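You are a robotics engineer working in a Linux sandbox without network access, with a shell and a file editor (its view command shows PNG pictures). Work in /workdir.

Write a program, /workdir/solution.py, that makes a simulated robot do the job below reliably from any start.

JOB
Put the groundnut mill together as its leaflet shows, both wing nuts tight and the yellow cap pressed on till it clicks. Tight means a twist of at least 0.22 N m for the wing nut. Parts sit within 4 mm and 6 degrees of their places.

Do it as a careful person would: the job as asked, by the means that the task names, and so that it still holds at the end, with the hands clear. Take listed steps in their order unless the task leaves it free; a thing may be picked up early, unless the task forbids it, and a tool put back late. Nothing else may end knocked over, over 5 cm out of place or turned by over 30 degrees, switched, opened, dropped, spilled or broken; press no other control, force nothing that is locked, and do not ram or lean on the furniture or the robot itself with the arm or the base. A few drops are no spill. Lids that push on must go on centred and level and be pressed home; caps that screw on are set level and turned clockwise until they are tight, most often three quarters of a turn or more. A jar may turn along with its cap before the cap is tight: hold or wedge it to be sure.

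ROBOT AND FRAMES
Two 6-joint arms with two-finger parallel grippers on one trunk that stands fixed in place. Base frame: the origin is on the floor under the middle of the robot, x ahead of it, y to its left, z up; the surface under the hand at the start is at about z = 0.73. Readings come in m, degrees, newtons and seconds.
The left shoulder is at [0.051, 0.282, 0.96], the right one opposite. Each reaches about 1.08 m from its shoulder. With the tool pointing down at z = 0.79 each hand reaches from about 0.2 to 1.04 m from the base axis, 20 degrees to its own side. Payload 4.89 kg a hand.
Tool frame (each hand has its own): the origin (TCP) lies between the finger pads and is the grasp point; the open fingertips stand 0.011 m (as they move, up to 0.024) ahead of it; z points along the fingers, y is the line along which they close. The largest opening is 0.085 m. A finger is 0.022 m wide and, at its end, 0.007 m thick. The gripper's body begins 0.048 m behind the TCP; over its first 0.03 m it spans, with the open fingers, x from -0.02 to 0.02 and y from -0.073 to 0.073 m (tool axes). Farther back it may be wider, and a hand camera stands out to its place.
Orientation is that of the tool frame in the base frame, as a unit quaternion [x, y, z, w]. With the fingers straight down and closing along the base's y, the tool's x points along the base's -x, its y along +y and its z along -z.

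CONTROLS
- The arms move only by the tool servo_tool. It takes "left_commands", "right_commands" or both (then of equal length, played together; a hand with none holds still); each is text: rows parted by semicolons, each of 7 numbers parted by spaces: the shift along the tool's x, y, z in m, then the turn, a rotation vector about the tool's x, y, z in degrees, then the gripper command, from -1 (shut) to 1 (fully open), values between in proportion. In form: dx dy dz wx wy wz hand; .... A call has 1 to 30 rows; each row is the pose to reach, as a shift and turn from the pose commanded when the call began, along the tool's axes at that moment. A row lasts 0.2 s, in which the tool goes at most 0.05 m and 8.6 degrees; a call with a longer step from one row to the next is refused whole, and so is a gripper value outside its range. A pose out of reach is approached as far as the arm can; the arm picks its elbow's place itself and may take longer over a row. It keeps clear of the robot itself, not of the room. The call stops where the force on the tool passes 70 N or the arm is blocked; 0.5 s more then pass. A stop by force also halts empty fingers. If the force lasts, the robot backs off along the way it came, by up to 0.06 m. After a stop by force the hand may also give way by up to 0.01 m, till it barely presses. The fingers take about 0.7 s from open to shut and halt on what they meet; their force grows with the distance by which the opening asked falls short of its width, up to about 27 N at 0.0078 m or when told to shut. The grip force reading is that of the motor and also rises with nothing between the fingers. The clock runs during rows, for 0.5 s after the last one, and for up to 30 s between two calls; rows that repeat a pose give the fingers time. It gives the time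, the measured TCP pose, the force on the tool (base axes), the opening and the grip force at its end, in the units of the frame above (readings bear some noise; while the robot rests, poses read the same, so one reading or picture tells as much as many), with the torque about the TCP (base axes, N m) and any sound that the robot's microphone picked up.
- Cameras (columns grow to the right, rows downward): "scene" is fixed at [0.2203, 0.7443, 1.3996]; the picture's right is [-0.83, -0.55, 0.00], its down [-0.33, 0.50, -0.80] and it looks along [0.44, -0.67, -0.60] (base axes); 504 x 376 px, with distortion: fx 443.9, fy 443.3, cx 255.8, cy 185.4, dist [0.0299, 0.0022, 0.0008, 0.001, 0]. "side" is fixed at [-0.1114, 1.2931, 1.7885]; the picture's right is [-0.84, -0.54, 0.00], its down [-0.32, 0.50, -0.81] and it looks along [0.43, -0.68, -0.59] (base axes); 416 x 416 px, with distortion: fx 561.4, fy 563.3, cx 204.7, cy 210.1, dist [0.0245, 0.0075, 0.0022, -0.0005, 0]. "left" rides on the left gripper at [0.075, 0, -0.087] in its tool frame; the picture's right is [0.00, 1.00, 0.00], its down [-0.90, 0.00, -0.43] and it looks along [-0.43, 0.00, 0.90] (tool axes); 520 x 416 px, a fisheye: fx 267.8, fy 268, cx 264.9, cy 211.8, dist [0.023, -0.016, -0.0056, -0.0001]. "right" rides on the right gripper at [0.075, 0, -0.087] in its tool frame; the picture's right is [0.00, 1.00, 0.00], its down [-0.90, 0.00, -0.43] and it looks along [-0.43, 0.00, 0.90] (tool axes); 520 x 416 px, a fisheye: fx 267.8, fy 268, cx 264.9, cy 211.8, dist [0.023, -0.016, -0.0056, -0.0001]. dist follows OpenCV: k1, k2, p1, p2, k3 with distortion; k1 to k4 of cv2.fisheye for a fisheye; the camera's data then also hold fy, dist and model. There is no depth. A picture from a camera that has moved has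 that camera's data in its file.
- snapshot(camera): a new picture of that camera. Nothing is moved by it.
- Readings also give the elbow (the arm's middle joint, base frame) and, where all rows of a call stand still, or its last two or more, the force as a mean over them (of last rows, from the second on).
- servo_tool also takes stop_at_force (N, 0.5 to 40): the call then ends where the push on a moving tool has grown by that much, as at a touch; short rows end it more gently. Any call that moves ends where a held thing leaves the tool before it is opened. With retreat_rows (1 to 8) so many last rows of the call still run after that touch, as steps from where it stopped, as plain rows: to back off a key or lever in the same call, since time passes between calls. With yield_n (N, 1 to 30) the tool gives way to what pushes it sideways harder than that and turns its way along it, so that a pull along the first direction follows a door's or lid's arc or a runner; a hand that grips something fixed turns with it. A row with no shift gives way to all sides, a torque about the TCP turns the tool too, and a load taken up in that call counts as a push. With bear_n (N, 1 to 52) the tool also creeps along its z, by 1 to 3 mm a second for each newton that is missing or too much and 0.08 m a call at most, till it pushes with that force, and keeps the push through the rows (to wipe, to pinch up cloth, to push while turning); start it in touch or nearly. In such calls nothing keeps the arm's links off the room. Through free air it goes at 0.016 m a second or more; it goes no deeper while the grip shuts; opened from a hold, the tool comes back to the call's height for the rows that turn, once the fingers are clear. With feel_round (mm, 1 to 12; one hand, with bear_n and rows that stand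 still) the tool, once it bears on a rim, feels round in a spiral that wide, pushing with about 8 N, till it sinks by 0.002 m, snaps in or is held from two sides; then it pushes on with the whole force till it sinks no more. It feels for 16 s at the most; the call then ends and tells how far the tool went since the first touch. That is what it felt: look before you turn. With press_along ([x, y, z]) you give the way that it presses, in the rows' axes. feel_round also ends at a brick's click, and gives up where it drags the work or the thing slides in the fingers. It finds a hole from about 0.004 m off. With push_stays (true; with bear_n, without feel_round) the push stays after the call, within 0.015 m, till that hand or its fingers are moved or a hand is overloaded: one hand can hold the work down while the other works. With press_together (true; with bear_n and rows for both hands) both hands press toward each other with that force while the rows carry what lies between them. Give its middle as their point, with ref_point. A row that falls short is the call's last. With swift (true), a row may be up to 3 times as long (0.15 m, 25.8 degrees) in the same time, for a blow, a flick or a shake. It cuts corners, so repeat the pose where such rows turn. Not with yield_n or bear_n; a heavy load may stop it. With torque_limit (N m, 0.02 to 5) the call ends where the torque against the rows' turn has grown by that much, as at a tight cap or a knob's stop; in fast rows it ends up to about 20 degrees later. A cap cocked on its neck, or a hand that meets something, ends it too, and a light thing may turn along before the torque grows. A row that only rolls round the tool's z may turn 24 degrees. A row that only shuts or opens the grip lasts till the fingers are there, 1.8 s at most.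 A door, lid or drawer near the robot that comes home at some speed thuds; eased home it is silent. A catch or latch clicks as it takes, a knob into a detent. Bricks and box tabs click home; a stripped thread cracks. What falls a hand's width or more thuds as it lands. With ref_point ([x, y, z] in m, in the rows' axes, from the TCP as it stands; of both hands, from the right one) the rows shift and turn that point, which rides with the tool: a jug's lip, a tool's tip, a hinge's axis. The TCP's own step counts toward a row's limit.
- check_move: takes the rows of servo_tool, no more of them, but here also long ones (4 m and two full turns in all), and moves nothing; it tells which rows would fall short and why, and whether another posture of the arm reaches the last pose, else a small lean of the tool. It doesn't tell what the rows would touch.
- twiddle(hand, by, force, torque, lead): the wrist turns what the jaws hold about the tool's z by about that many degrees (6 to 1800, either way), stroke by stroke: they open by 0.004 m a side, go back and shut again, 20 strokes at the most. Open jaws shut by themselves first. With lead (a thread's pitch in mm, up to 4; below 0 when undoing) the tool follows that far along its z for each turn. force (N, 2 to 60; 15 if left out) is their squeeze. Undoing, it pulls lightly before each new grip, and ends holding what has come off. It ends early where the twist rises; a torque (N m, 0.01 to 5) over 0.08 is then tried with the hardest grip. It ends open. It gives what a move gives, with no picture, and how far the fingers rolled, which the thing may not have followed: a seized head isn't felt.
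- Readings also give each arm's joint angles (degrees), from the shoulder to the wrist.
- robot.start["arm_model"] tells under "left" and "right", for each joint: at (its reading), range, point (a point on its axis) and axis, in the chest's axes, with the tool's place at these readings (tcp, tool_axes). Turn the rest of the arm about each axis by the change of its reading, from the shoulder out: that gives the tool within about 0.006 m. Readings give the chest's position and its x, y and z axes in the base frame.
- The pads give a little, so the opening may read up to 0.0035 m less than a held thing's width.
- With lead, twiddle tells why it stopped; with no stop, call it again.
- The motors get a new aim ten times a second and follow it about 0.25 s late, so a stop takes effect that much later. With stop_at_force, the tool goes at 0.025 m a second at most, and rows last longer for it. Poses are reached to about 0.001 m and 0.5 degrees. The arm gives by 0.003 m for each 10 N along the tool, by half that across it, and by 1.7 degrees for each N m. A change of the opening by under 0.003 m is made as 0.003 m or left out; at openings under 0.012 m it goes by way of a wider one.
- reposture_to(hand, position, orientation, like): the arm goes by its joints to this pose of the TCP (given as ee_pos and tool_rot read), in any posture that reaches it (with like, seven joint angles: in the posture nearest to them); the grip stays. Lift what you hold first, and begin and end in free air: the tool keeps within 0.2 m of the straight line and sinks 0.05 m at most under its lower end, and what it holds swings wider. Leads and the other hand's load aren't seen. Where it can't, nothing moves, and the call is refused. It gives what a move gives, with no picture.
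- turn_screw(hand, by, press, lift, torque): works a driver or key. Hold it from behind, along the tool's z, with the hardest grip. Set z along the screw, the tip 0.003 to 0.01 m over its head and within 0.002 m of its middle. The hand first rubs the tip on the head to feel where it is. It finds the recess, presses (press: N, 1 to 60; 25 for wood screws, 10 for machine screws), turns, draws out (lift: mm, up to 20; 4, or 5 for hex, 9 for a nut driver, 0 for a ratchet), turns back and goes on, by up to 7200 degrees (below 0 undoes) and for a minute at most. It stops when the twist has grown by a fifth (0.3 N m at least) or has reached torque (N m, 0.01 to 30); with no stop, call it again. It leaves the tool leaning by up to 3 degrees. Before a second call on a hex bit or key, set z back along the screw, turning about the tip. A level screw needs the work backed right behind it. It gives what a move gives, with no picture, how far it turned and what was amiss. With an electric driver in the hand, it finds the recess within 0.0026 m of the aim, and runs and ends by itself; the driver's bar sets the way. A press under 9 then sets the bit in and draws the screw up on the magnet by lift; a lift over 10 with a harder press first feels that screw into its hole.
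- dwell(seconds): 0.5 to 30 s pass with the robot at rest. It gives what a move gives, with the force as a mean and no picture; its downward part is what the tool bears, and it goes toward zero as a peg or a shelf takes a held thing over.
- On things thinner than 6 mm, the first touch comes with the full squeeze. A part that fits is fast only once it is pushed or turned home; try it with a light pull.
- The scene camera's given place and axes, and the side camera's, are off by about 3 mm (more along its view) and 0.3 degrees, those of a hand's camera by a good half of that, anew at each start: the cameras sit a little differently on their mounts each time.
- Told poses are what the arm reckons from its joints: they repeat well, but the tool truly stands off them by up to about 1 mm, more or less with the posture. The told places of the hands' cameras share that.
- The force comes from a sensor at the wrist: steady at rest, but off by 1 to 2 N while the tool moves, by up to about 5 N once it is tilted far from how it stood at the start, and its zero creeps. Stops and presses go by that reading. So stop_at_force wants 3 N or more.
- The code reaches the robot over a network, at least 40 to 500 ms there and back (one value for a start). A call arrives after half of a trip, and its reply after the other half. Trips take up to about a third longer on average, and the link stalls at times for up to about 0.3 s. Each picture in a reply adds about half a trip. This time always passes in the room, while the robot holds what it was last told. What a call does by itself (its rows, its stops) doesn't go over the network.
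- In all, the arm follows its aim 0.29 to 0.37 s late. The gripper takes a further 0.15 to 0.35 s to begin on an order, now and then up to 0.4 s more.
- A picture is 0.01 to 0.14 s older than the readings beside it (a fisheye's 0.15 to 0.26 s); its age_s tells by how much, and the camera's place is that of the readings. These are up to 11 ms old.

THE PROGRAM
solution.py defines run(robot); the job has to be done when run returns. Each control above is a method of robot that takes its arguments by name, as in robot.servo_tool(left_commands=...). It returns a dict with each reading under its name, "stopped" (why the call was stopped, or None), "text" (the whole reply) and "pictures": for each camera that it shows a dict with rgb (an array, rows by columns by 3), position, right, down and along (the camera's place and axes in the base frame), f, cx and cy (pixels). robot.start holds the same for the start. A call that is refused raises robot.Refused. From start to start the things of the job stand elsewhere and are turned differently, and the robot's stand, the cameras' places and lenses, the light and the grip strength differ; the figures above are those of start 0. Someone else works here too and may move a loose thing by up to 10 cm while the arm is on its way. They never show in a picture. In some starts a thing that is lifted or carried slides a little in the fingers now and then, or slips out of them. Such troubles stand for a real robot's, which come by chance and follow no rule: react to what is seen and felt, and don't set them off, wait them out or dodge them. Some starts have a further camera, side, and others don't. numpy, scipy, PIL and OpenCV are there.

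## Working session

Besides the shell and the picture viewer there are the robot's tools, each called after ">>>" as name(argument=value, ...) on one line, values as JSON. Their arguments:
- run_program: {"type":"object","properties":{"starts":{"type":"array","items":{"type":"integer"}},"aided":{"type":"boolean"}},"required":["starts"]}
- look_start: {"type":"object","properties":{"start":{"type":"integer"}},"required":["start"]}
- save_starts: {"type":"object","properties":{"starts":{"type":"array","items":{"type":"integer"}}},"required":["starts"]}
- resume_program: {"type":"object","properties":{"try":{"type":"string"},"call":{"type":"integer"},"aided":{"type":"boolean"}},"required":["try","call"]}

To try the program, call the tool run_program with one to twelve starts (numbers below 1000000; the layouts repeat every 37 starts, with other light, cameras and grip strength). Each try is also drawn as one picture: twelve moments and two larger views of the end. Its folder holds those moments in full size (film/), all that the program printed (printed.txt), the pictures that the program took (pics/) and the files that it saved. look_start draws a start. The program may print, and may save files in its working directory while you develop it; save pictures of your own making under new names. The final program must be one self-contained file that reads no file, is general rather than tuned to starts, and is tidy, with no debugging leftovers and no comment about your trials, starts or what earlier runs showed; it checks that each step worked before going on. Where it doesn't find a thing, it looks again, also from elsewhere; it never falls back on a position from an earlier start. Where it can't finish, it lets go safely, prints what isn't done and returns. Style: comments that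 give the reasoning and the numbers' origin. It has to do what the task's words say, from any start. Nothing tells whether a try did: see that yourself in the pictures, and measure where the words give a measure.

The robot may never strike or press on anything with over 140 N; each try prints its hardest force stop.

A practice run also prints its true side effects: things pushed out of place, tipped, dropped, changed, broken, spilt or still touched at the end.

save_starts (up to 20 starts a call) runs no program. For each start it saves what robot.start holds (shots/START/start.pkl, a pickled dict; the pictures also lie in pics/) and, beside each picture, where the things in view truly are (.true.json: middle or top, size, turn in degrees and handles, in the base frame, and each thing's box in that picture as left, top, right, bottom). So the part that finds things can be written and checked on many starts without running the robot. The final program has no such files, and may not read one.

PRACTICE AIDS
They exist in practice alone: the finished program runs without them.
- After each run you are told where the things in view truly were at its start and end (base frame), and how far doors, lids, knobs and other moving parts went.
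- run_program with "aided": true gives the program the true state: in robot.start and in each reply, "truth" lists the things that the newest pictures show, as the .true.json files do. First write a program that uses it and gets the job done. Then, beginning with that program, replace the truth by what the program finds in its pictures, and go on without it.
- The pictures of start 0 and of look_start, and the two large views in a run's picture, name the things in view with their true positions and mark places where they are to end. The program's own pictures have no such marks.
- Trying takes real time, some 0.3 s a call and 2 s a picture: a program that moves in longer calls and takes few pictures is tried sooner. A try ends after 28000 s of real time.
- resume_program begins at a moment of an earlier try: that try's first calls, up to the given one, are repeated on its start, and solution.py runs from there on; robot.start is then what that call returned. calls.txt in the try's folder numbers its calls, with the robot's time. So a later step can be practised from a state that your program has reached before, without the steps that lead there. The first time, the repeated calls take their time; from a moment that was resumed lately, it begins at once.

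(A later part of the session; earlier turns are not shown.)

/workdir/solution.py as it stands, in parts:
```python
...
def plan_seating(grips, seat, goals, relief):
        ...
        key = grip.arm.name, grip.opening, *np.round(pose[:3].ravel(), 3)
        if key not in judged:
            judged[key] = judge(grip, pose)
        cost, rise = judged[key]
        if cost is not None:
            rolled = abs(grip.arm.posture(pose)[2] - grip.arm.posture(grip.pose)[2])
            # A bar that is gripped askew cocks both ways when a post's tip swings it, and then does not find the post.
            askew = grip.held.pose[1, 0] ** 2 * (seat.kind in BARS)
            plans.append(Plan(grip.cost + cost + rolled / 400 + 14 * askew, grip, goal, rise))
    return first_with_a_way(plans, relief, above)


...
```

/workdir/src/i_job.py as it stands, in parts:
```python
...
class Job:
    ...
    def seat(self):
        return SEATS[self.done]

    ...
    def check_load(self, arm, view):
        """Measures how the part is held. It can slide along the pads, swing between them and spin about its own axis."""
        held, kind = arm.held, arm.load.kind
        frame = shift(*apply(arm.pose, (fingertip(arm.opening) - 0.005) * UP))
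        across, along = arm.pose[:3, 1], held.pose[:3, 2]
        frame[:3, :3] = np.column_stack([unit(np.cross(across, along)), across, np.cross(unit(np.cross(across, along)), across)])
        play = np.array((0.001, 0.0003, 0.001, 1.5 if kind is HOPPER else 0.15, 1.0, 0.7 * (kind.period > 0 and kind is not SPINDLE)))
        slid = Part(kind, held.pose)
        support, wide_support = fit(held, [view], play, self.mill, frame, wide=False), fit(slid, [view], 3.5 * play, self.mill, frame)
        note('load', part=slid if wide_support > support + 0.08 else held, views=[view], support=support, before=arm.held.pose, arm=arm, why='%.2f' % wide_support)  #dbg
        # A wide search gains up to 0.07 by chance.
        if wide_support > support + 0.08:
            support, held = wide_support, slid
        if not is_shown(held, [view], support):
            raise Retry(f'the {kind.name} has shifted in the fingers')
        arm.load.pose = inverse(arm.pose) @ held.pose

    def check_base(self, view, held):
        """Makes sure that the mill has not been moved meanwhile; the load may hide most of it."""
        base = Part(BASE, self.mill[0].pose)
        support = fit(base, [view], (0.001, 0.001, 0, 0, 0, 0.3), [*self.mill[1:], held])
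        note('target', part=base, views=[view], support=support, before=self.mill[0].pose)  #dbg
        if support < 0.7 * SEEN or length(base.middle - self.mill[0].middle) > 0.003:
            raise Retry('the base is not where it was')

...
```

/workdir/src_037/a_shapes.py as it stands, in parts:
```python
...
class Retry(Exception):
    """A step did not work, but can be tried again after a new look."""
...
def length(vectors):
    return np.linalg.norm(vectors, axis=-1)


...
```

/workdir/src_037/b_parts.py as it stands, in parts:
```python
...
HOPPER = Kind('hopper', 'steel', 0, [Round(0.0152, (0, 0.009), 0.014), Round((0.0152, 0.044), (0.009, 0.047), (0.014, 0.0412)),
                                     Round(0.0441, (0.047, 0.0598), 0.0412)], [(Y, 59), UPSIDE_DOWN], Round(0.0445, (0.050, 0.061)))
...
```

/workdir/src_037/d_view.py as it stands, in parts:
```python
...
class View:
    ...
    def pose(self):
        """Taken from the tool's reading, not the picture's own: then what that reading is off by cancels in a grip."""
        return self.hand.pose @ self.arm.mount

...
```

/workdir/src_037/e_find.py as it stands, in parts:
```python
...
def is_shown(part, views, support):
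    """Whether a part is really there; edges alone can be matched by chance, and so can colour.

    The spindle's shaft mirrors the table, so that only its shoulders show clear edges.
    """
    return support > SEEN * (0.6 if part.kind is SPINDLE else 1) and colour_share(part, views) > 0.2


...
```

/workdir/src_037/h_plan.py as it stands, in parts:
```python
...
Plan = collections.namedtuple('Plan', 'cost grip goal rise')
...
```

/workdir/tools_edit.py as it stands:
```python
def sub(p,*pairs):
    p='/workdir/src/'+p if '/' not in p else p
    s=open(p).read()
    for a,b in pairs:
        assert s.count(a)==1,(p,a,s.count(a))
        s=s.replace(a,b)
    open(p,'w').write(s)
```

```bash
cd /workdir; cat src/g_arm.py; cat tools_edit.py; cat e1.py | head -20
```

```text
# --------------------------------------------------------------------------------------- obstacles

TIGHT, SNUG, ROOMY = 0.003, 0.006, 0.015  # sideways margins


class Relief:
    """The height of what stands on the table, cell by cell.

    Each thing counts as a column down to the table, so a hand that is clear at some pose can also come
    and go straight from above.
    """
    CORNER, CELL, SIZE = np.array([0.0, -0.8]), 0.0015, np.array([900, 1200])

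    def __init__(self, *clouds):
        points = np.vstack([np.empty((0, 3)), *clouds])
        self.tops = {0: np.full(self.SIZE, TABLE, np.float32)}
        np.maximum.at(self.tops[0], self.cells(points), points[:, 2])

    def cells(self, points):
        return tuple(np.clip(((points[:, :2] - self.CORNER) / self.CELL).astype(int), 0, self.SIZE - 1).T)

    def height_map(self, margin):
        if margin not in self.tops:
            size = 2 * round(margin / self.CELL) + 1
            self.tops[margin] = cv2.dilate(self.tops[0], cv2.getStructuringElement(cv2.MORPH_ELLIPSE, (size, size)))
        return self.tops[margin]

    def height(self, points, margin):
        return self.height_map(margin)[self.cells(points)]

    def lift(self, points, margin):
        """How far the points have to rise to be clear; less than 0 if they are."""
        return (self.height(points, margin) - points[:, 2]).max()


# -------------------------------------------------------------------------------------------- arms
# The links' sizes are those of robot.start['arm_model'].

UPPER_ARM, FOREARM = 0.425, 0.392
SPAN = 0.809  # shoulder to the forearm's end, with the elbow still bent by 16 degrees
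SLACK = 0.004  # by which a pose on the way may lie beyond that
WRIST = 0.242  # from the TCP back to the wrist
WRIST_AHEAD, WRIST_ASIDE = 0.100, 0.134  # from the forearm's end to the wrist
MOST_ROLL = 168  # the last joint ends at 175
BRISK, STEADY, SLOW, CREEP = 0.04, 0.025, 0.005, 0.003  # per row of 0.2 s


def raised(pose, z):
    return shift(z=z) @ pose


def carried(opening, load):
    """The points of a hand and of what it holds, in the tool frame."""
    return np.vstack([hand_points(opening), *([load.skin] if load else [])])


def block(low, high):
    """Points on a block's faces, so close that the spindle's tip, widened by SNUG, cannot pass between them."""
    points = np.stack(np.meshgrid(*[np.linspace(a, b, 2 + int((b - a) / 0.0125)) for a, b in zip(low, high)]), -1).reshape(-1, 3)
    return points[((points == low) | (points == high)).any(axis=1)]


ANY_OPENING = np.vstack([hand_points(0.0), hand_points(OPEN)])
# Blocks round the forearm's front and the two wrist links, each from its outer joint; x runs along the link.
LINKS = (block((-0.25, -0.07, -0.06), (0.047, 0.07, 0.0)), block((-0.16, -0.05, -0.047), (-0.05, 0.05, 0.047)),
         block((-0.05, -0.047, -0.06), (0.047, 0.047, 0.095)))


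class Arm:
    def __init__(self, robot, name):
        self.robot, self.name, self.side = robot, name, 1 if name == 'left' else -1
        self.shoulder = np.add(robot.start['chest position'], robot.start['arm_model'][name]['point'][0])
        self.wood = np.array([165.0, 125.0, 108.0])
        self.asked = OPEN
        self.load = None  # the part in the fingers, its pose in the tool frame
        self.snapped = False
        self.read(robot.start)
        self.mount = inverse(self.pose) @ camera_pose(robot.start['pictures'][name])

    def read(self, reply):
        self.pose = shift(*reply[f'{self.name}_ee_pos'])
        self.pose[:3, :3] = Rotation.from_quat(reply[f'{self.name}_tool_rot']).as_matrix()
        self.opening = np.clip(reply[f'{self.name}_grip_width'], 0, OPEN)
        self.twist = np.dot(reply[f'{self.name}_moment'], self.pose[:3, 2])
        self.level_push = np.r_[reply[f'{self.name}_force'][:2], reply[f'{self.name}_moment'][2]]  # along x and y, and about z
        self.snapped |= 'heard: snap' in reply['text']

    @property
    def held(self):
        return Part(self.load.kind, self.pose @ self.load.pose)

    @property
    def foot(self):
        """The height of the held part's foot over the table."""
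        return self.held.pose[2, 3] - TABLE

    def look(self):
        return note_view(self, self.robot.snapshot(camera=self.name))  #dbg
        return View(self.robot.snapshot(camera=self.name)['pictures'][self.name], self)

    # What the arm can reach, and where its links are then

    def posture(self, pose):
        """The level direction of the arm's plane, the forearm's end, and the last joint's angle (anticlockwise)."""
        z = pose[:3, 2]
        out = pose[:3, 3] - WRIST * z - self.shoulder
        facing = np.arctan2(out[1], out[0]) + self.side * np.arcsin(min(1, WRIST_ASIDE / length(out[:2])))
        ahead, left = np.array([np.cos(facing), np.sin(facing), 0]), np.array([-np.sin(facing), np.cos(facing), 0])
        link = unit(np.cross(z, left))
        end = self.shoulder + out - WRIST_AHEAD * link + self.side * WRIST_ASIDE * left
        return ahead, end, -np.degrees(np.arctan2(link @ pose[:3, 1], -link @ pose[:3, 0]))

    def spare(self, pose):
        """How much farther the arm could stretch at the pose; less than 0 if it cannot take the pose."""
        ahead, end, roll = self.posture(pose)
        if abs(roll) > MOST_ROLL or pose[2, 2] > -0.45 or (end - self.shoulder) @ ahead < 0.12:
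            return -1.0
        return SPAN - length(end - self.shoulder)

    def limbs(self, pose):
        """Points on the forearm and the wrist."""
        ahead, end, _ = self.posture(pose)
        out = end - self.shoulder
        span = min(length(out), SPAN)
        rise = np.arctan2(out[2], out @ ahead) + np.arccos((UPPER_ARM ** 2 + span ** 2 - FOREARM ** 2) / (2 * UPPER_ARM * span))
        elbow = self.shoulder + UPPER_ARM * (np.cos(rise) * ahead + np.sin(rise) * UP)
        left, wrist = np.cross(UP, ahead), apply(pose, -WRIST * UP)
        link = unit(np.cross(pose[:3, 2], left))
        frames = (end, unit(end - elbow), left), (wrist, link, left), (wrist, link, np.cross(pose[:3, 2], link))
        return np.vstack([at + points @ (x, y, np.cross(x, y)) for points, (at, x, y) in zip(LINKS, frames)])

    def aimed(self, position, roll):
        """The pose with the fingers down at the position, rolled from the arm's plane."""
        facing = heading(self.posture(shift(*position) @ DOWN)[0])
        return shift(*position) @ turn(UP, facing + roll) @ DOWN

    def drawn_in(self, position, roll):
        """Like aimed, but nearer to the shoulder if the position is out of reach."""
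        inward = unit((self.shoulder - position) * (1, 1, 0))
        poses = (self.aimed(position + way * inward, roll) for way in np.arange(0, 0.5, 0.005))
        return next((pose for pose in poses if self.spare(pose) > 0.002), self.aimed(position, roll))

    def leaned(self, pose, pivot=0.0):
        """The pose, leaning outward as little as brings it within reach (a degree gains 4 mm), or None.

        It turns about the point that lies pivot ahead of the TCP.
        """
        about, axis = shift(*apply(pose, pivot * UP)), np.cross(self.posture(pose)[0], UP)
        poses = (about @ turn(axis, degrees) @ inverse(about) @ pose for degrees in range(25))
        return next((pose for pose in poses if self.spare(pose) >= 0), None)

    def over(self, pose, z):
        """The pose raised to the height z, or as near to it as the arm reaches."""
        poses = (raised(pose, rise) for rise in np.linspace(max(0, z - pose[2, 3]), 0, 12))
        return next((high for high in poses if self.spare(high) > -SLACK), pose)

    # Paths

    def split(self, pose):
        """Position, tilt (a level rotation vector) and yaw, the yaw counted as the last joint has to turn."""
        tilt = unit(np.cross(pose[:3, 2], UP)) * (180 - lean(pose))
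        ahead, _, roll = self.posture(pose)
        about = heading(ahead) + roll
        return np.r_[pose[:3, 3], tilt, about + wrap(heading(-(turn(tilt, -1) @ pose)[:3, 0]) - about)]

    def line(self, start, goal, pace):
        """Poses after start up to goal; a row may turn by 8.6 degrees."""
        a, b = self.split(start), self.split(goal)

        def divided(rows):
            return [shift(*p[:3]) @ turn(p[3:6], 1) @ turn(UP, p[6]) @ DOWN for p in np.linspace(a, b, rows + 1)]

        turned = 4 * max(itertools.starmap(angle_between, itertools.pairwise(divided(4))))
        return divided(1 + int(max(length((b - a)[:3]) / pace, turned / 7.8)))[1:]

    def route(self, start, goal, relief, body, low):
        """Poses from above start to above goal at which the body's points clear the relief, or None.

        An empty hand stays high. A load stays low, and goes round tall things rather than over them.
        """
        level = (min if low else max)(start[2, 3], goal[2, 3])

        def least_height(pose):
            return pose[2, 3] + 0.012 + max(relief.lift(apply(pose, body), ROOMY), relief.lift(self.limbs(pose), ROOMY))

        def cleared(pose, least):
            high = self.over(raised(pose, least - pose[2, 3]), level)
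            if self.spare(high) > -SLACK:
                return high
            for _ in range(3):
                high = self.leaned(raised(pose, least - pose[2, 3]))
                if high is None or least_height(high) < least + 0.002:
                    return high
                least = least_height(high)
            return None

        straight = self.line(start, goal, STEADY)
        middle = straight[len(straight) // 2]
        across = unit(np.cross((goal - start)[:3, 3], UP))
        inward = unit((self.shoulder - middle[:3, 3]) * (1, 1, 0))
        routes = []
        for detour in (0 * UP, 0.1 * across, -0.1 * across, 0.08 * inward, 0.16 * inward):
            via = shift(*detour) @ middle
            poses = [start, *self.line(start, via, STEADY), *self.line(via, goal, STEADY)] if detour.any() else [start, *straight]
            # The arm rounds corners, so it rises a row early; and it does not dip between two obstacles.
            need = ndimage.maximum_filter1d([least_height(pose) for pose in poses], 3)
            need = np.minimum(np.maximum.accumulate(need), np.maximum.accumulate(need[::-1])[::-1])
            poses = list(map(cleared, poses, need))
            if all(pose is not None for pose in poses):
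                routes.append((np.mean([pose[2, 3] for pose in poses]) + 0.3 * length(detour), poses))
                if not low or need.max() <= max(need[0], level) + 0.03:
                    break
        return min(routes, key=lambda r: r[0])[1] if routes else None

    # Moves

    def send(self, steps, **options):
        """Plays steps that are given in the tool frame. Returns whether one of the options ended the call."""
        command, width = 2 * self.asked / OPEN - 1, self.opening
        rows = [(*T[:3, 3], *Rotation.from_matrix(T[:3, :3]).as_rotvec(degrees=True), command) for T in steps]
        text = '; '.join(' '.join(f'{value:.5f}' for value in row) for row in rows)
        try:
            reply = self.robot.servo_tool(**{f'{self.name}_commands': text}, **options)
        except self.robot.Refused as why:
            raise Retry(f'a move was refused ({why})')
        self.read(reply)
        note_call(self, steps, options, reply)  #dbg
        why = reply['stopped'] or ''
        if self.load and ('left the tool' in why or self.opening < 0.0015):
            kind, self.load = self.load.kind, None
            self.set_fingers(min(round(width + 0.014, 3), OPEN))  # lest they catch it again by some corner
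            raise Retry(f'the {kind.name} slipped out of the fingers')
        if 'blocked' in why or 'its limit' in why:
            raise Retry(f'the {self.name} arm met something')
        return bool(why)

    def follow(self, poses, pace, **options):
        """Goes through the poses, and returns whether it stopped at a touch.

        Steps are taken from the measured pose, so each call also makes up for what the last one missed.
        """
        rows = [row for a, b in itertools.pairwise([self.pose, *poses]) for row in self.line(a, b, pace)]
        rows += rows[-1:] * 2  # the arm is 0.3 s behind its aim, and a picture another 0.2 s
        while rows:
            # A row's turn is told as a rotation vector, which is unique only below half a turn.
            count = (np.cumsum(list(map(angle_between, [self.pose, *rows], rows[:30]))) < 175).sum()
            if self.send([inverse(self.pose) @ row for row in rows[:count]], **options):
                return True
            rows = rows[count:]
        if length((self.pose - poses[-1])[:3, 3]) > 0.005:
            raise Retry(f'the {self.name} arm fell short')
        return False

    def bring(self, poses, pace, **options):
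        """Like follow, for poses of the held part."""
        return self.follow([pose @ inverse(self.load.pose) for pose in poses], pace, **options)

    def travel(self, goal, relief, opening=OPEN, **guard):
        """Up, across and down to the goal; by touch where it comes down close beside something.

        An empty hand takes on the given opening once it is up.
        """
        def go(poses, pace, **options):
            if self.follow(poses, pace, **options):
                raise Retry(f'the {self.name} hand met something')

        shape = carried(round(self.opening, 3) if self.load else opening, self.load)
        poses = self.route(self.pose, goal, relief, shape if self.load else ANY_OPENING, self.load is not None)
        if poses is None:
            raise Retry(f'the {self.name} arm has no free way')
        if poses[0][2, 3] > self.pose[2, 3] + 0.003:
            go([self.over(self.pose, poses[0][2, 3]), poses[0]], STEADY, **guard)
        if not self.load:
            self.asked = opening
        go([*poses, self.over(goal, poses[-1][2, 3])], STEADY if self.load else BRISK, **guard)
        left = self.pose[2, 3] - goal[2, 3]
        close = np.clip(relief.lift(apply(goal, shape), SNUG) + 0.006, 0, max(0, left))
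        if abs(left - close) > 0.002:
            go([raised(goal, close)], STEADY, **guard)
        if close > 0.002:
            go([goal], SLOW, stop_at_force=8)

    def settle(self, goal):
        """The joints have about 0.5 mm of slack, so the hand comes to an exact pose from the same side each time."""
        back = self.over(shift(y=0.002 * self.side) @ goal, goal[2, 3] + 0.008)
        self.follow([back, back, self.over(goal, goal[2, 3] + 0.006), goal], STEADY)

    def lift(self, height):
        top = self.over(self.pose, self.pose[2, 3] + height)
        self.send([inverse(self.pose) @ row for row in self.line(self.pose, top, 0.01)])

    def touch(self, depth, pace=CREEP, force=4):
        """Straight down by depth; returns whether it met something on the way."""
        return self.follow([raised(self.pose, -depth)], pace, stop_at_force=force)

    def press(self, force, rows, **options):
        return self.send([np.eye(4)] * rows, bear_n=force, press_along=list(-self.pose[2, :3]), **options)

    def roll(self, degrees, pace=22, sink=0.0, **options):
        """Turns about the tool's z (clockwise, seen from above) and sinks meanwhile."""
        shares = np.linspace(0, 1, 1 + int(np.ceil(abs(degrees) / pace)))[1:]
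        return self.send([shift(*-sink * s * self.pose[2, :3]) @ turn(UP, degrees * s) for s in (*shares, 1, 1)], **options)

    def swing(self, pivot, *angles):
        """Turns about the z axis of the pivot, to each of the angles in turn."""
        grip = inverse(pivot) @ self.pose
        for a, b in itertools.pairwise((0, *angles)):
            self.follow([pivot @ turn(UP, angle) @ grip for angle in np.linspace(a, b, 2 + int(abs(b - a) / 5))[1:]], STEADY)

    def set_fingers(self, opening):
        if opening != self.asked:
            self.asked = opening
            self.send([np.eye(4)] * 4)
def sub(p,*pairs):
    p='/workdir/src/'+p if '/' not in p else p
    s=open(p).read()
    for a,b in pairs:
        assert s.count(a)==1,(p,a,s.count(a))
        s=s.replace(a,b)
    open(p,'w').write(s)
from tools_edit import sub
sub('g_arm.py',('''LIMB_RADII = 0.06, 0.06, 0.056, 0.05, 0.047  # of the housings at the elbow, the forearm's end, the two wrist joints and the flange
BOWL = unit(np.array([p for p in grid((-4, -4, -4), (4, 4, 0), 1).reshape(-1, 3) if abs(length(p) - 3.2) < 0.35]))
''',''),
('''ANY_OPENING = np.vstack([hand_points(0.0), hand_points(OPEN)])
''','''def block(low, high):
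    """Points on a block's faces, so close that the spindle's tip, widened by SNUG, cannot pass between them."""
    points = np.stack(np.meshgrid(*[np.linspace(a, b, 2 + int((b - a) / 0.0125)) for a, b in zip(low, high)]), -1).reshape(-1, 3)
    return points[((points == low) | (points == high)).any(axis=1)]


ANY_OPENING = np.vstack([hand_points(0.0), hand_points(OPEN)])
# Blocks round the forearm's front and the two wrist links, each from its outer joint; x runs along the link.
LINKS = (block((-0.25, -0.07, -0.06), (0.047, 0.07, 0.0)), block((-0.16, -0.05, -0.047), (-0.05, 0.05, 0.047)),
         block((-0.05, -0.047, -0.06), (0.047, 0.047, 0.095)))
'''),
('''        chain = [elbow, end, end - self.side * WRIST_ASIDE * np.cross(UP, ahead), *apply(pose, np.outer((-WRIST, -0.18), UP))]
        pairs = itertools.pairwise(np.c_[chain, LIMB_RADII])
        balls = np.vstack([np.linspace(a, b, 2 + int(length(b - a) / 0.03)) for a, b in pairs])[:, None]
        return (balls[..., :3] + balls[..., 3:] * BOWL).reshape(-1, 3)
```

```bash
cd /workdir; cat src/e_find.py; cat src/f_stereo.py
```

```text
# ---------------------------------------------------------------------------------- finding parts

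CELL = 0.003
AREA = grid((0.38, -0.40, TABLE), (1.13, 0.66, TABLE), CELL)[:, :, 0]  # all that the two hands can reach of the table
LEVELS = np.arange(0.004, 0.085, 0.007)
BOARD = 0.012  # the top of the plate, the bridge and the spindle's holder, on which a part may stand


def colour_volume(views):
    """For each level and cell over the table, the share of the views that show each colour there."""
    total = np.zeros((len(LEVELS), *AREA.shape[:2], len(COLOURS) + 1), np.float32)
    for view in views:
        for level, z in zip(total, LEVELS):
            level += view.colours_at(AREA + z * UP)
    return total[..., :-1] / np.maximum(total[..., -1:], 2)


def rested(kind, turned, floor=TABLE):
    """The pose with the given turn at which a kind rests on a floor, its middle over the origin."""
    T = turned @ shift(*-(kind.low + kind.high) / 2)
    return shift(z=floor - apply(T, kind.rim_points)[:, 2].min()) @ T


@functools.cache
def templates(kind, rest):
    """For each turn of one way to rest: the pose, and per level +weights inside the shape, -weights round it."""
    standing = abs(kind.rests[rest][2, 2]) > 0.99
    span = kind.period * (kind.period > 60) if standing else 360
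    out = []
    for yaw in np.arange(0, max(span, 1), 10 if length(kind.high - kind.low) > 0.1 else 20):
        pose = rested(kind, turn(UP, yaw) @ kind.rests[rest], TABLE + BOARD * (kind is SPINDLE and standing))
        shape = Part(kind if rest else kind.coloured, pose)
        half = CELL * np.ceil(abs(apply(pose, kind.rim_points)[:, :2]).max(0) / CELL + 4.5) + 1e-6
        plan = grid(np.r_[-half, TABLE], np.r_[half, TABLE], CELL)[:, :, 0]
        inside = {k: ndimage.binary_fill_holes(shape.distance(plan + z * UP) < 0.0012) for k, z in enumerate(LEVELS)}
        inside = {k: s for k, s in inside.items() if s.any()}
        rings = {k: ndimage.binary_dilation(s, iterations=3) & ~ndimage.binary_dilation(s) for k, s in inside.items()}
        sizes = [sum(map(np.sum, masks.values())) for masks in (inside, rings)]
        out.append((pose, {k: inside[k] / sizes[0] - rings[k] / sizes[1] for k in inside}))
    return out


def candidates(kind, rest, volume, count):
    """The places at which the kind's colour fills its shape best and lacks most round it."""
    volume = np.ascontiguousarray(volume[..., COLOURS.index(kind.colour)])
    poses, weights = zip(*templates(kind, rest))
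    merits = np.array([sum(cv2.filter2D(volume[k], -1, w) for k, w in levels.items()) for levels in weights])
    merit = merits.max(0)
    peaks = np.argwhere((merit == ndimage.maximum_filter(merit, 11)) & (merit > 0.12))
    peaks = sorted(map(tuple, peaks), key=lambda cell: -merit[cell])[:count]
    return [(merit[cell], Part(kind, shift(*AREA[cell][:2]) @ poses[merits[:, cell[0], cell[1]].argmax()])) for cell in peaks]


def best_views(part, views, count):
    """The nearest views that show the part's middle."""
    seen = [v for v in views if sample(v.unscreened, v.project(part.middle[None, None]))[0, 0] > 0.5]
    return sorted(seen, key=lambda v: length(v.eye - part.middle))[:count]


def rest_frame(part):
    """Level axes at the part's middle, x along its axis if it lies."""
    return shift(*part.middle) @ turn(UP, heading(part.pose[:3, 2]))


def end_for_end(part):
    return part.pose @ shift(z=part.kind.height) @ DOWN


def is_standing(part):
    return abs(part.pose[2, 2]) > 0.97


def rest_play(part, size):
    """How a resting part may be off: a standing one stays plumb, a lying one may lean on something."""
    degrees = 1200 * size * min(2, 0.1 / length(part.kind.high - part.kind.low))
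    if is_standing(part):
        return size, size, 0, 0, 0, degrees * (part.kind.period > 0)
    return size, size, size, 0, degrees, degrees


def colour_share(part, views, others=()):
    """The share of the part's body that has its colour in the views, where no other part explains that colour."""
    body = part.kind.skin
    if part.pose[2, 2] > 0.97:
        body = body[part.kind.coloured.distance(body) < 0.001]
    body = apply(part.pose, body[::1 + len(body) // 200])
    match = seen = 0
    for view in views:
        colours = view.colours_at(body[None])[0]
        behind = view.eye + (body - view.eye) * ((view.eye[2] - TABLE) / (view.eye[2] - body[:, 2]))[:, None]
        own = np.ones(len(body), bool)
        for other in others:
            if other.kind.colour == part.kind.colour:
                own &= ~other.hides(behind, view.eye)
        match, seen = match + colours[own, COLOURS.index(part.kind.colour)].sum(), seen + colours[:, -1].sum()
    return match / (seen + 1)


def is_shown(part, views, support):
    """Whether a part is really there; edges alone can be matched by chance, and so can colour.

    The spindle's shaft mirrors the table, so that only its shoulders show clear edges.
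    """
    return support > SEEN * (0.6 if part.kind is SPINDLE else 1) and colour_share(part, views) > 0.2


def neighbours(part, others, within=0.25):
    return [p for p in others if p is not part and length((p.middle - part.middle)[:2]) < within]


def fit_resting(part, views, others):
    """Fits a part to far views; where there may be a board under it, it is also tried on that."""
    def fitted(z):
        tried = Part(part.kind, shift(z=z) @ part.pose)
        return fit(tried, views, rest_play(part, 0.003), others, rest_frame(tried)), tried

    def has_board(tried, within):
        return part.kind is SPACER and is_standing(part) or any(other.distance(np.r_[tried.middle[:2], TABLE + BOARD / 2]) < within for other in others)

    support, best = fitted(0)
    if part.kind is not SPINDLE and has_board(part, 0.008):
        high_support, high = fitted(BOARD)
        if high_support > support and has_board(high, 0.001):
            support, best = high_support, high
    part.pose = best.pose
    return support


def find_holder(spindle, views):
    """The support for a holder under a standing spindle, and that holder."""
    tries = [Part(HOLDER, shift(*spindle.pose[:2, 3], TABLE) @ turn(UP, yaw)) for yaw in range(0, 90, 15)]
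    return best_fit(tries, best_views(tries[0], views, 4), (0.0007, 0.0007, 0, 0, 0, 4), [spindle])


def look_alikes(part):
    """The poses that far views cannot tell from a toppled part's: end for end, leaning otherwise, or slid along a shaft."""
    if part.kind is SPINDLE:
        return [pose @ shift(z=z) for pose in (part.pose, end_for_end(part)) for z in np.linspace(-0.04, 0.04, 9)]
    frame = rest_frame(part)
    return [frame @ turn(UP, yaw) @ turn(Y, pitch) @ inverse(frame) @ part.pose for yaw in (0, 180) for pitch in (0, 15, -15)]


def is_still_there(part, views, others):
    near, others, seen = best_views(part, views, 4), neighbours(part, others, 0.15), Part(part.kind, part.pose)
    if len(near) < 2 or fit(seen, near, rest_play(part, 0.0015), others, rest_frame(part)) < 1.25 * SEEN:
        return False
    return colour_share(seen, near, others) > 0.35 and length(seen.middle - part.middle) < 0.003


def is_covered(part, surfaces):
    """Whether there is some surface over the part: then it is a piece of something taller, or a picture in the leaflet."""
    over = surfaces[length((surfaces - part.middle)[:, :2]) < 0.02]
    return (over[:, 2] > part.skin[:, 2].max() + 0.025).sum() > 5


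def plausibility(part, volume, known):
    """Parts are laid out on bare wood, within about 0.35 m of the base."""
    x, y = np.rint((part.middle - AREA[0, 0])[:2] / CELL).astype(int)
    cells = np.s_[max(x - 30, 0):x + 31, max(y - 30, 0):y + 31]
    away = cKDTree(part.skin[:, :2]).query(AREA[cells][..., :2])[0]
    ring = (away > 0.008) & (away < 0.03)
    for other in neighbours(part, known, 0.15):
        ring &= cKDTree(other.skin[:, :2]).query(AREA[cells][..., :2])[0] > 0.008
    covered = volume[0][cells].max(-1)[ring].sum() / (ring.sum() + 1)
    return -0.3 * covered - sum(max(0, length((part.middle - p.middle)[:2]) - 0.35) for p in known if p.kind is BASE)


def overlaps(part, others):
    most = 0.4 if part.kind is SPINDLE else 0.08  # far views place a fallen spindle only roughly on what it lies across
    return any((other.distance(part.skin) < -0.001).mean() > most for other in neighbours(part, others, 0.15))


def find_parts(kinds, views, known, surfaces, toppled=False, last_seen=(), doubt=lambda part: 0):
    """The best match in the views for each of the kinds; those that nothing matches are left out.

    Spacers are also sought lying, and so is everything if it may have toppled. Real parts score over 0.4
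    and chance matches mostly under 0.3; a part that is hidden now keeps the place where it was last seen.
    """
    volume, found = colour_volume(views), []
    for kind in dict.fromkeys(kinds):
        matches, wanted = [(0.3, part, None) for part in last_seen if part.kind is kind], kinds.count(kind)
        for rest in range(len(kind.rests) if kind is SPACER or toppled else 1):
            for merit, part in candidates(kind, rest, volume, 6 + 2 * wanted):
                near, others = best_views(part, views, 4), neighbours(part, known + found, 0.15)
                covered = kind not in (BASE, PLATE, BRIDGE) and is_covered(part, surfaces)
                if len(near) > 1 and colour_share(part, near, others) > 0.1:
                    score = fit_resting(part, near, others) + 0.4 * merit - 0.05 * (rest > 0) - 0.3 * covered
                    if kind is SPINDLE and not rest and score > 0.2:
                        score += find_holder(part, views)[0] - 0.35  # it can stand nowhere else
                    matches.append((score + plausibility(part, volume, known + found) - doubt(part), part, near))
        for _ in range(wanted):
            scores = [score * (min(1, 0.1 + 1.5 * colour_share(part, near, known + found)) if near else 1)
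                      * (not overlaps(part, known + found)) for score, part, near in matches]
            if scores and max(scores) > 0.2:
                found.append(matches.pop(np.argmax(scores))[1])
                found[-1].score = max(scores), sorted(scores)[-2] if len(scores) > 1 else 0  #dbg
    return found


def stereo_points(near, far):
    """Points on the surfaces that two views show, the second taken a little further along x.

    Both are mapped onto the table's plane, where a thing's height turns into a shift along x.
    """
    pixel = 0.0015
    plane = grid(near.eye * (1, 1, 0) + (-0.3, -0.5, TABLE), near.eye * (1, 1, 0) + (0.65, 0.5, TABLE), pixel)[:, :, 0].swapaxes(0, 1)
    images, masks = zip(*[(sample(v.rgb, p).astype(np.uint8), sample(v.unscreened, p) > 0.99)
                          for v in (near, far) for p in [v.project(plane)]])
    matcher = cv2.StereoSGBM_create(-24, 96, 5, P1=400, P2=2400, disp12MaxDiff=1, uniquenessRatio=15,
                                    speckleWindowSize=60, speckleRange=1)
    pad = ((0, 0), (72, 24), (0, 0))
    disparity = matcher.compute(*[np.pad(image, pad) for image in images])[:, 72:-24] / 16
    # Only where the picture changes along x is the shift measured rather than guessed.
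    contrast = length(cv2.Sobel(images[0], cv2.CV_32F, 1, 0)) / 14
    rows, columns = np.nonzero(masks[0] & (disparity > 0.5) & (contrast > 3))
    seen = masks[1][rows, np.maximum(columns - disparity[rows, columns].astype(int), 0)]
    rows, columns = rows[seen], columns[seen]
    base = length(far.eye - near.eye)
    return near.eye + (plane[rows, columns] - near.eye) * (base / (base + pixel * disparity[rows, columns]))[:, None]


def map_surfaces(views):
    """Points, one per 6 mm cell, of all that rises from the table and that two pairs of views agree on."""
    clouds = [stereo_points(near, far) for near, far in zip(views[::2], views[1::2])]
    clouds = [c[c[:, 2] > TABLE + 0.015] for c in clouds]
    clouds = [c[np.unique(c // 0.003, axis=0, return_index=True)[1]] for c in clouds]
    points = np.vstack(clouds)
    votes = sum(cKDTree(c).query(points, k=[3], distance_upper_bound=0.006)[0][:, 0] < 1 for c in clouds)
    points = points[votes >= 2]
    return points[np.unique(points // 0.006, axis=0, return_index=True)[1]]


def without_strays(points):
    """Fewer than seven points together are noise."""
    return points[cKDTree(points).query(points, k=[7], distance_upper_bound=0.015)[0][:, 0] < 1]
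```

```bash
cd /workdir; cat src/d_view.py; cat src/b_parts.py; cat summ.py
```

```text
# --------------------------------------------------------------------------------------- pictures

class Part:
    """A shape at a pose."""

    def __init__(self, kind, pose):
        self.kind, self.pose = kind, pose
        self.studied = False  # seen from close by

    @property
    def middle(self):
        return apply(self.pose, (self.kind.low + self.kind.high) / 2)

    @property
    def skin(self):
        return apply(self.pose, self.kind.skin)

    def distance(self, points):
        return self.kind.distance(apply(inverse(self.pose), points))

    def hides(self, points, eye):
        back = inverse(self.pose)
        return self.kind.hides(apply(back, points), apply(back, eye))


def camera_pose(picture):
    T = shift(*picture['position'])
    u, _, v = np.linalg.svd(np.column_stack([picture[k] for k in ('right', 'down', 'along')]))
    T[:3, :3] = u @ v
    return T


def sample(image, pixels):
    """The image's values at pixels (an array of rows by columns by 2); 0 outside it."""
    return cv2.remap(image, pixels.astype(np.float32), None, cv2.INTER_LINEAR)


COLOURS = ('red', 'blue', 'yellow', 'dark', 'steel')


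class View:
    """A picture from a hand camera."""

    def __init__(self, picture, arm):
        self.arm = arm
        self.focal, self.centre = np.array([picture['f'], picture['fy']]), np.array([picture['cx'], picture['cy']])
        self.bend = np.r_[picture['dist'][3::-1], 1]
        self.hand = Part(gripper(arm.opening), arm.pose)
        self.rgb = cv2.GaussianBlur(picture['rgb'].astype(np.float32), (0, 0), 0.6)

    @property
    def pose(self):
        """Taken from the tool's reading, not the picture's own: then what that reading is off by cancels in a grip."""
        return self.hand.pose @ self.arm.mount

    @property
    def eye(self):
        return self.pose[:3, 3]

    def project(self, points):
        p = apply(inverse(self.pose), points)
        r = length(p[..., :2]) + 1e-12
        angle = np.minimum(np.arctan2(r, p[..., 2]), 1.4)
        return self.centre + self.focal * p[..., :2] * (angle * np.polyval(self.bend, angle ** 2) / r)[..., None]

    def shows(self, pixels):
        """The fisheye's picture is a circle of about 1.04 rad, cut by the sensor's sides."""
        size = np.array(self.rgb.shape[1::-1])
        return (length((pixels - self.centre) / self.focal) < 1.0) & np.all((pixels > 4) & (pixels < size - 5), axis=-1)

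    def unscreened(self):
        """1 at the pixels that show the room, 0 at the fingers and outside the lens's circle."""
        rows, columns = self.rgb.shape[:2]
        pixels = np.stack(np.meshgrid(np.arange(2, columns, 4), np.arange(2, rows, 4)), -1)
        angles = (pixels - self.centre) / self.focal
        rays = np.dstack([angles * np.sinc(length(angles) / np.pi)[..., None], np.cos(length(angles))])
        screened = self.hand.hides(apply(self.pose, 0.25 * rays.reshape(-1, 3)), self.eye).reshape(rays.shape[:2])
        free = ndimage.binary_erosion(~screened, iterations=2, border_value=1) & self.shows(pixels)
        return cv2.resize(free.astype(np.float32), (columns, rows), interpolation=cv2.INTER_NEAREST)

    def colours(self):
        """How well each pixel matches each of COLOURS (0 to 255), and last whether it shows the room.

        Light and colour cast change, so colours are taken relative to the table's wood in the same picture.
        """
        table = self.project(grid((0.58, -0.1, TABLE), (0.92, 0.45, TABLE), 0.006)[:, :, 0])
        seen = sample(self.unscreened, table) > 0.5
        if seen.sum() > 300:
            self.arm.wood = np.median(sample(self.rgb, table)[seen], axis=0)
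        r, g, b = np.moveaxis(np.log((self.rgb + 8) / (self.arm.wood + 8)), -1, 0)
        light, cool = (r + g + b) / 3, b - r

        def ramp(value, zero, one):
            return np.clip((value - zero) / (one - zero), 0, 1)

        # Each ramp spans the gap between the wood, with its shadows, and the parts of that colour.
        blue = ramp(cool, 0.7, 1.0)
        match = {'red': ramp(r - g, 0.2, 0.4), 'blue': blue,
                 'yellow': ramp(g - b - np.maximum(r - g, 0) / 2, 0.12, 0.3),
                 'dark': ramp(cool - 0.6 * light, 0.25, 0.5) * ramp(light, 0.15, -0.1) * (1 - blue),
                 'steel': ramp(cool, 0.12, 0.28) * ramp(light, -0.7, -0.4) * (1 - blue)}
        return np.dstack([np.rint(255 * m * self.unscreened).astype(np.uint8) for m in (*map(match.get, COLOURS), 1)])

    def colours_at(self, points):
        return sample(self.colours, self.project(points)) / np.float32(255)

    def screen(self, part):
        """From now on the view tells nothing about what lies behind the part."""
        cv2.fillConvexPoly(self.unscreened, cv2.convexHull(self.project(part.skin).astype(np.int32)), 0)
        self.colours[self.unscreened == 0] = 0


STEP = 0.5  # px between the samples across an edge
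CLEAR_EDGE = 8.0  # grey levels per px: well over wood grain and noise, well under a part's outline
SEEN = 0.2  # least share of a part's edges that the pictures show where the part really is


class Edges:
    """A part's visible edges in some views, with how sharply each picture changes across them."""

    def __init__(self, part, views, others=(), reach=3.0):
        self.offsets = np.arange(-reach, reach + STEP / 2, STEP)
        self.none = np.empty((0, 3)), np.empty((0, 3)), np.empty((0, len(self.offsets)))
        self.points, self.slopes, self.profiles = map(np.vstack, zip(self.none, *[self.read(part, view, others) for view in views]))

    def read(self, part, view, others):
        eye = apply(inverse(part.pose), view.eye)
        local, directions = part.kind.edges(eye)
        points, directions = apply(part.pose, local), directions @ part.pose[:3, :3].T
        pixels = view.project(points)
        along = view.project(points + 1e-4 * directions) - pixels
        k = np.flatnonzero(view.shows(pixels) & (length(along) * length(points - view.eye) > 1e-4 * 0.3 * view.focal[0]))
        for screen in (view.hand, part, *others):
            k = k[~screen.hides(points[k], view.eye)]
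        if not len(k):
            return self.none
        points, pixels, along = points[k], pixels[k], unit(along[k])
        across = along[:, ::-1] * (1, -1)
        slopes = np.stack([((view.project(points + 1e-4 * e) - pixels) * across).sum(1) / 1e-4 for e in np.eye(3)], 1)
        line = pixels[:, None] + self.offsets[:, None] * across[:, None]

        def change(way):
            return length(sample(view.rgb, line + 0.7 * way[:, None]) - sample(view.rgb, line - 0.7 * way[:, None])) / 2.4

        # An edge that runs another way than the model's changes the picture along the model's edge, too.
        return points, slopes, np.maximum(change(across) - 0.7 * change(along), 0)

    def motion(self, frame):
        """px that each edge moves across itself per metre and radian of a step in the given frame."""
        axes = frame[:3, :3]
        return np.hstack([self.slopes @ axes, np.cross(self.points - frame[:3, 3], self.slopes) @ axes])

    def peaks(self):
        """For each edge the offset (px) of the nearest sharp change in the picture, and its weight (0 to 1)."""
        p = self.profiles
        before, at, after = p[:, :-2], p[:, 1:-1], p[:, 2:]
        weight = at ** 2 / (at ** 2 + CLEAR_EDGE ** 2) * ((at > before) & (at >= after))
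        k = np.argmax(weight * np.exp(-self.offsets[1:-1] ** 2 / 4), axis=1)
        before, at, after, weight = (a[np.arange(len(k)), k] for a in (before, at, after, weight))
        return self.offsets[1:-1][k] + STEP * (after - before) / np.maximum(4 * at - 2 * before - 2 * after, 1e-6) * (weight > 0), weight

    def support(self):
        """The share of the edges that the pictures show where the model has them."""
        offset, weight = self.peaks()
        return (weight * np.exp(-offset ** 2 / 2)).sum() / (len(weight) + 8)


def solve(motion, offset, weight):
    """Robust least squares for a step, in units of its expected size."""
    step = np.zeros(motion.shape[1])
    for tolerance in (2.0, 1.2, 0.8, 0.6):
        w = weight / (1 + ((motion @ step - offset) / tolerance) ** 2) ** 2
        step = np.linalg.solve(motion.T @ (w[:, None] * motion) + np.eye(len(step)), motion.T @ (w * offset))
    return step


def search(edges, motion):
    """The step that puts most edges on sharp changes: random steps, drawn ever closer round the best."""
    random = np.random.default_rng(0)
    every = slice(None, None, 1 + len(motion) // 500)
    motion, profiles = motion[every], edges.profiles[every]
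    profiles = profiles ** 2 / (profiles ** 2 + (1.5 * CLEAR_EDGE) ** 2)
    mean, spread = np.zeros(motion.shape[1]), np.eye(motion.shape[1])
    for blur in (1.5, 1.0, 0.6, 0.4):
        smooth = ndimage.gaussian_filter1d(profiles, blur / STEP, axis=1)
        steps = np.vstack([mean, random.multivariate_normal(mean, spread, 700)])
        k = np.clip(np.rint((steps @ motion.T - edges.offsets[0]) / STEP).astype(int), 0, len(edges.offsets) - 1)
        merit = smooth[np.arange(len(motion)), k].mean(1) - 0.002 * (steps ** 2).sum(1)
        best = steps[np.argsort(-merit)[:40]]
        mean, spread = best[:5].mean(0), np.cov(best.T) + 1e-4 * np.eye(len(mean))
    return mean


def fit(part, views, play, others=(), frame=None, wide=True):
    """Moves the part to where the views show its edges, and returns their support.

    play is the expected size of the shifts along, and the turns about, the axes of frame
    (level axes at the part's middle, if none is given).
    """
    frame = shift(*part.middle) if frame is None else frame
    play = np.r_[play[:3], np.radians(play[3:])]
    free = np.flatnonzero(play)
    for stage in ('search', 'refine', 'refine')[not wide:]:
        edges = Edges(part, views, others, 12.0 if stage == 'search' else 3.0)
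        if len(edges.points) < 12:
            return 0.0
        motion = (edges.motion(frame) * play)[:, free]
        step = np.zeros(6)
        step[free] = search(edges, motion) if stage == 'search' else solve(motion, *edges.peaks())
        moved = nudge(frame, step * play)
        part.pose, frame = moved @ inverse(frame) @ part.pose, moved
    return Edges(part, views, others).support()


def best_fit(tries, *arguments):
    """Fits each of the tries; returns the best support and its part."""
    return max(((fit(part, *arguments), part) for part in tries), key=lambda result: result[0])


def calibrate(views):
    """Corrects an arm's camera mount by where it sees its own open fingers, which are alike in all the views."""
    view = copy.copy(views[0])
    view.rgb, view.hand = np.median([v.rgb for v in views], axis=0), Part(FINGER_EDGES, view.hand.pose)
    fingers = Part(FINGER_EDGES, view.hand.pose)
    if fit(fingers, [view], (0.002, 0.002, 0.002, 0, 0, 0), frame=view.pose) > SEEN:
        view.arm.mount = inverse(fingers.pose) @ view.pose


# ------------------------------------------------------------------------------------------ parts
# Sizes were measured on the parts, with the hand cameras and the fingers' opening.

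POSTS = (-0.068, 0.068)
ON_SIDE, UPSIDE_DOWN = (Y, 90), (Y, 180)


def bar(hub, bore, arm):
    """The plate and the bridge: a ring with two arms that end in eyes for the posts."""
    z = (0.0003, 0.0114)
    return [Round(hub, z, bore), Box((bore + 0.002, 0.060), (-arm, arm), z), Box((-0.060, -bore - 0.002), (-arm, arm), z),
            *[Round(0.0128, z, 0.0044, x) for x in POSTS]]


BASE = Kind('base', 'red', 180, [Box((-0.0873, 0.0873), (-0.0573, 0.0573), (0, 0.0122)), Round(0.0203, (0.0122, 0.043), 0.011),
                                 *[Round(0.0035, (0.0122, 0.1864), x=x) for x in POSTS]],
            coloured=Box((-0.0875, 0.0875), (-0.0575, 0.0575), (0.006, 0.014)))
PAN = Kind('pan', 'steel', 0, [Round((0.0494, 0.050), (0, 0.0337), 0.0466), Round(0.048, (0, 0.003), 0.021),
                               Round(0.0235, (0, 0.0262), 0.0209)], [UPSIDE_DOWN], Round(0.050, (0.028, 0.035)))
BUSH = Kind('bush', 'yellow', 0, [Round(0.010, (0, 0.0343), 0.0063), Round((0.0153, 0.0159), (0.026, 0.0354), 0.0076)],
            [(Y, 77), UPSIDE_DOWN])
SPINDLE = Kind('spindle', 'steel', 60, [Round(0.0058, (0, 0.034)), Round(0.0128, (0.0345, 0.040)),
                                        Round(0.0066, (0.040, 0.173), hexagon=True), Round(0.0046, (0.173, 0.191), hexagon=True),
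                                        Round(0.0029, (0.191, 0.2008))],
               [(Y, a) for a in (93, 83, 73, 103, 113)], Round(0.013, (0.038, 0.043)))
BURR = Kind('burr', 'dark', 60, [Round(0.029, (0.0003, 0.0147), 0.0067, hex_bore=True)])
WORM = Kind('worm', 'steel', 60, [Round((0.0115, 0.0105), (0.001, 0.0395), 0.0067, hex_bore=True)], [ON_SIDE])
SPACER = Kind('spacer', 'dark', 0, [Round(0.0087, (0, 0.0638), 0.0044)], [ON_SIDE, (Y, 70)])
PLATE = Kind('plate', 'red', 180, bar(0.0357, 0.018, 0.0098))
HOPPER = Kind('hopper', 'steel', 0, [Round(0.0152, (0, 0.009), 0.014), Round((0.0152, 0.044), (0.009, 0.047), (0.014, 0.0412)),
                                     Round(0.0441, (0.047, 0.0598), 0.0412)], [(Y, 59), UPSIDE_DOWN], Round(0.0445, (0.050, 0.061)))
BRIDGE = Kind('bridge', 'blue', 180, bar(0.0158, 0.0083, 0.0089))
NUT = Kind('wing nut', 'yellow', 180, [Round(0.0085, (0, 0.0098), 0.004), Box((-0.0194, -0.010), (-0.0019, 0.0019), (0.007, 0.0173)),
                                       Box((0.010, 0.0194), (-0.0019, 0.0019), (0.007, 0.0173))], [(X, 125), UPSIDE_DOWN])
CRANK = Kind('crank', 'dark', 360, [Round(0.013, (0, 0.0164), 0.0046, hex_bore=True), Box((0.010, 0.096), (-0.0076, 0.0076), (0, 0.0063)),
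                                    Round(0.011, (0.0063, 0.058), x=0.0855)], [(X, 92), (X, -92)],
             Shape(Round(0.013, (0, 0.016)), Box((0, 0.075), (-0.007, 0.007), (0, 0.006))))
CAP = Kind('cap', 'yellow', 0, [Round(0.0109, (0, 0.012), 0.003), Round(0.0109, (0.012, 0.0172))], [ON_SIDE, UPSIDE_DOWN])
# The board in which the spindle stands, with a peg for a spacer at each corner.
HOLDER = Kind('holder', None, 90, [Box((-0.061, 0.061), (-0.061, 0.061), (0, 0.012)), Round(0.0157, (0.012, 0.040), 0.0065),
                                   *[Box(x, y, (0.012, 0.028)) for x, y in itertools.product([(-0.047, -0.041), (0.041, 0.047)], repeat=2)]])
"""python3 summ.py RUN [v]: one short report for each start of a run"""
import sys,glob,re
for d in sorted(glob.glob(f'/workdir/runs/{sys.argv[1]}_*'),key=lambda d:int(d.split('start')[-1])):
    try: L=open(d+'/log.txt').read().split('\n')
    except OSError: print(d,'no log'); continue
    ev=[]; feel=0; cur=''
    for l in L:
        w=l.split()
        if len(w)<2: continue
        if w[1]=='.':
            if 'feel_round' in l: feel+=1
            if 'heard: thud' in l: ev.append(f'thud@{w[0][:-2]}({cur})')
            continue
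        if w[1]=='PLAN': cur=w[2]
        if w[1]=='RETRY': ev.append('\n    %s R: %s;'%(w[0][:-2],re.sub(r' +cpu.*','',l.split(' why ')[1])[:90]))
        if w[1]=='TIGHT': ev.append('nut(%s)'%re.sub(r' +cpu.*','',l.split('TIGHT')[1]).strip().replace('turned ','').replace('zero ',''))
        if 'Error' in l: ev.append('\n    '+l[:200])
    t=[l.split()[0] for l in L if l.split()[1:2]==['END']]
    print(d.split('start')[-1],'t',t,'feel',feel,open(d+'/printed.txt').read().strip().split('\n')[-1][:110],' '.join(ev))
```

```bash
cd /workdir; cat > e1.py <<'EOF'
from tools_edit import sub
sub('h_plan.py',('''            plans.append(Plan(grip.cost + cost + rolled / 400 + 14 * askew, grip, goal, rise))
''','''            # From below, the camera sees too little of the hopper's spout to place it.
            from_below = seat.kind is HOPPER and pose[2, 0] < 0
            plans.append(Plan(grip.cost + cost + rolled / 400 + 14 * askew + 2.5 * from_below, grip, goal, rise))
'''))
sub('i_job.py',('''        if not is_shown(held, [view], support):
            raise Retry(f'the {kind.name} has shifted''','''        if support < 0.45 and not is_shown(held, [view], support):
            raise Retry(f'the {kind.name} has shifted'''),
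('length(base.middle - self.mill[0].middle) > 0.003','length(base.middle - self.mill[0].middle) > 0.0045'))
EOF
python3 e1.py; python3 build.py; python3 -c "
for s in [423,424,425,426,427,428,429,430,431,432,433,434,435,436,437,438,439,440,441,442,443]: print(s,s%37,end='; ')"
```

```text
2201 lines
423 16; 424 17; 425 18; 426 19; 427 20; 428 21; 429 22; 430 23; 431 24; 432 25; 433 26; 434 27; 435 28; 436 29; 437 30; 438 31; 439 32; 440 33; 441 34; 442 35; 443 36; 
```

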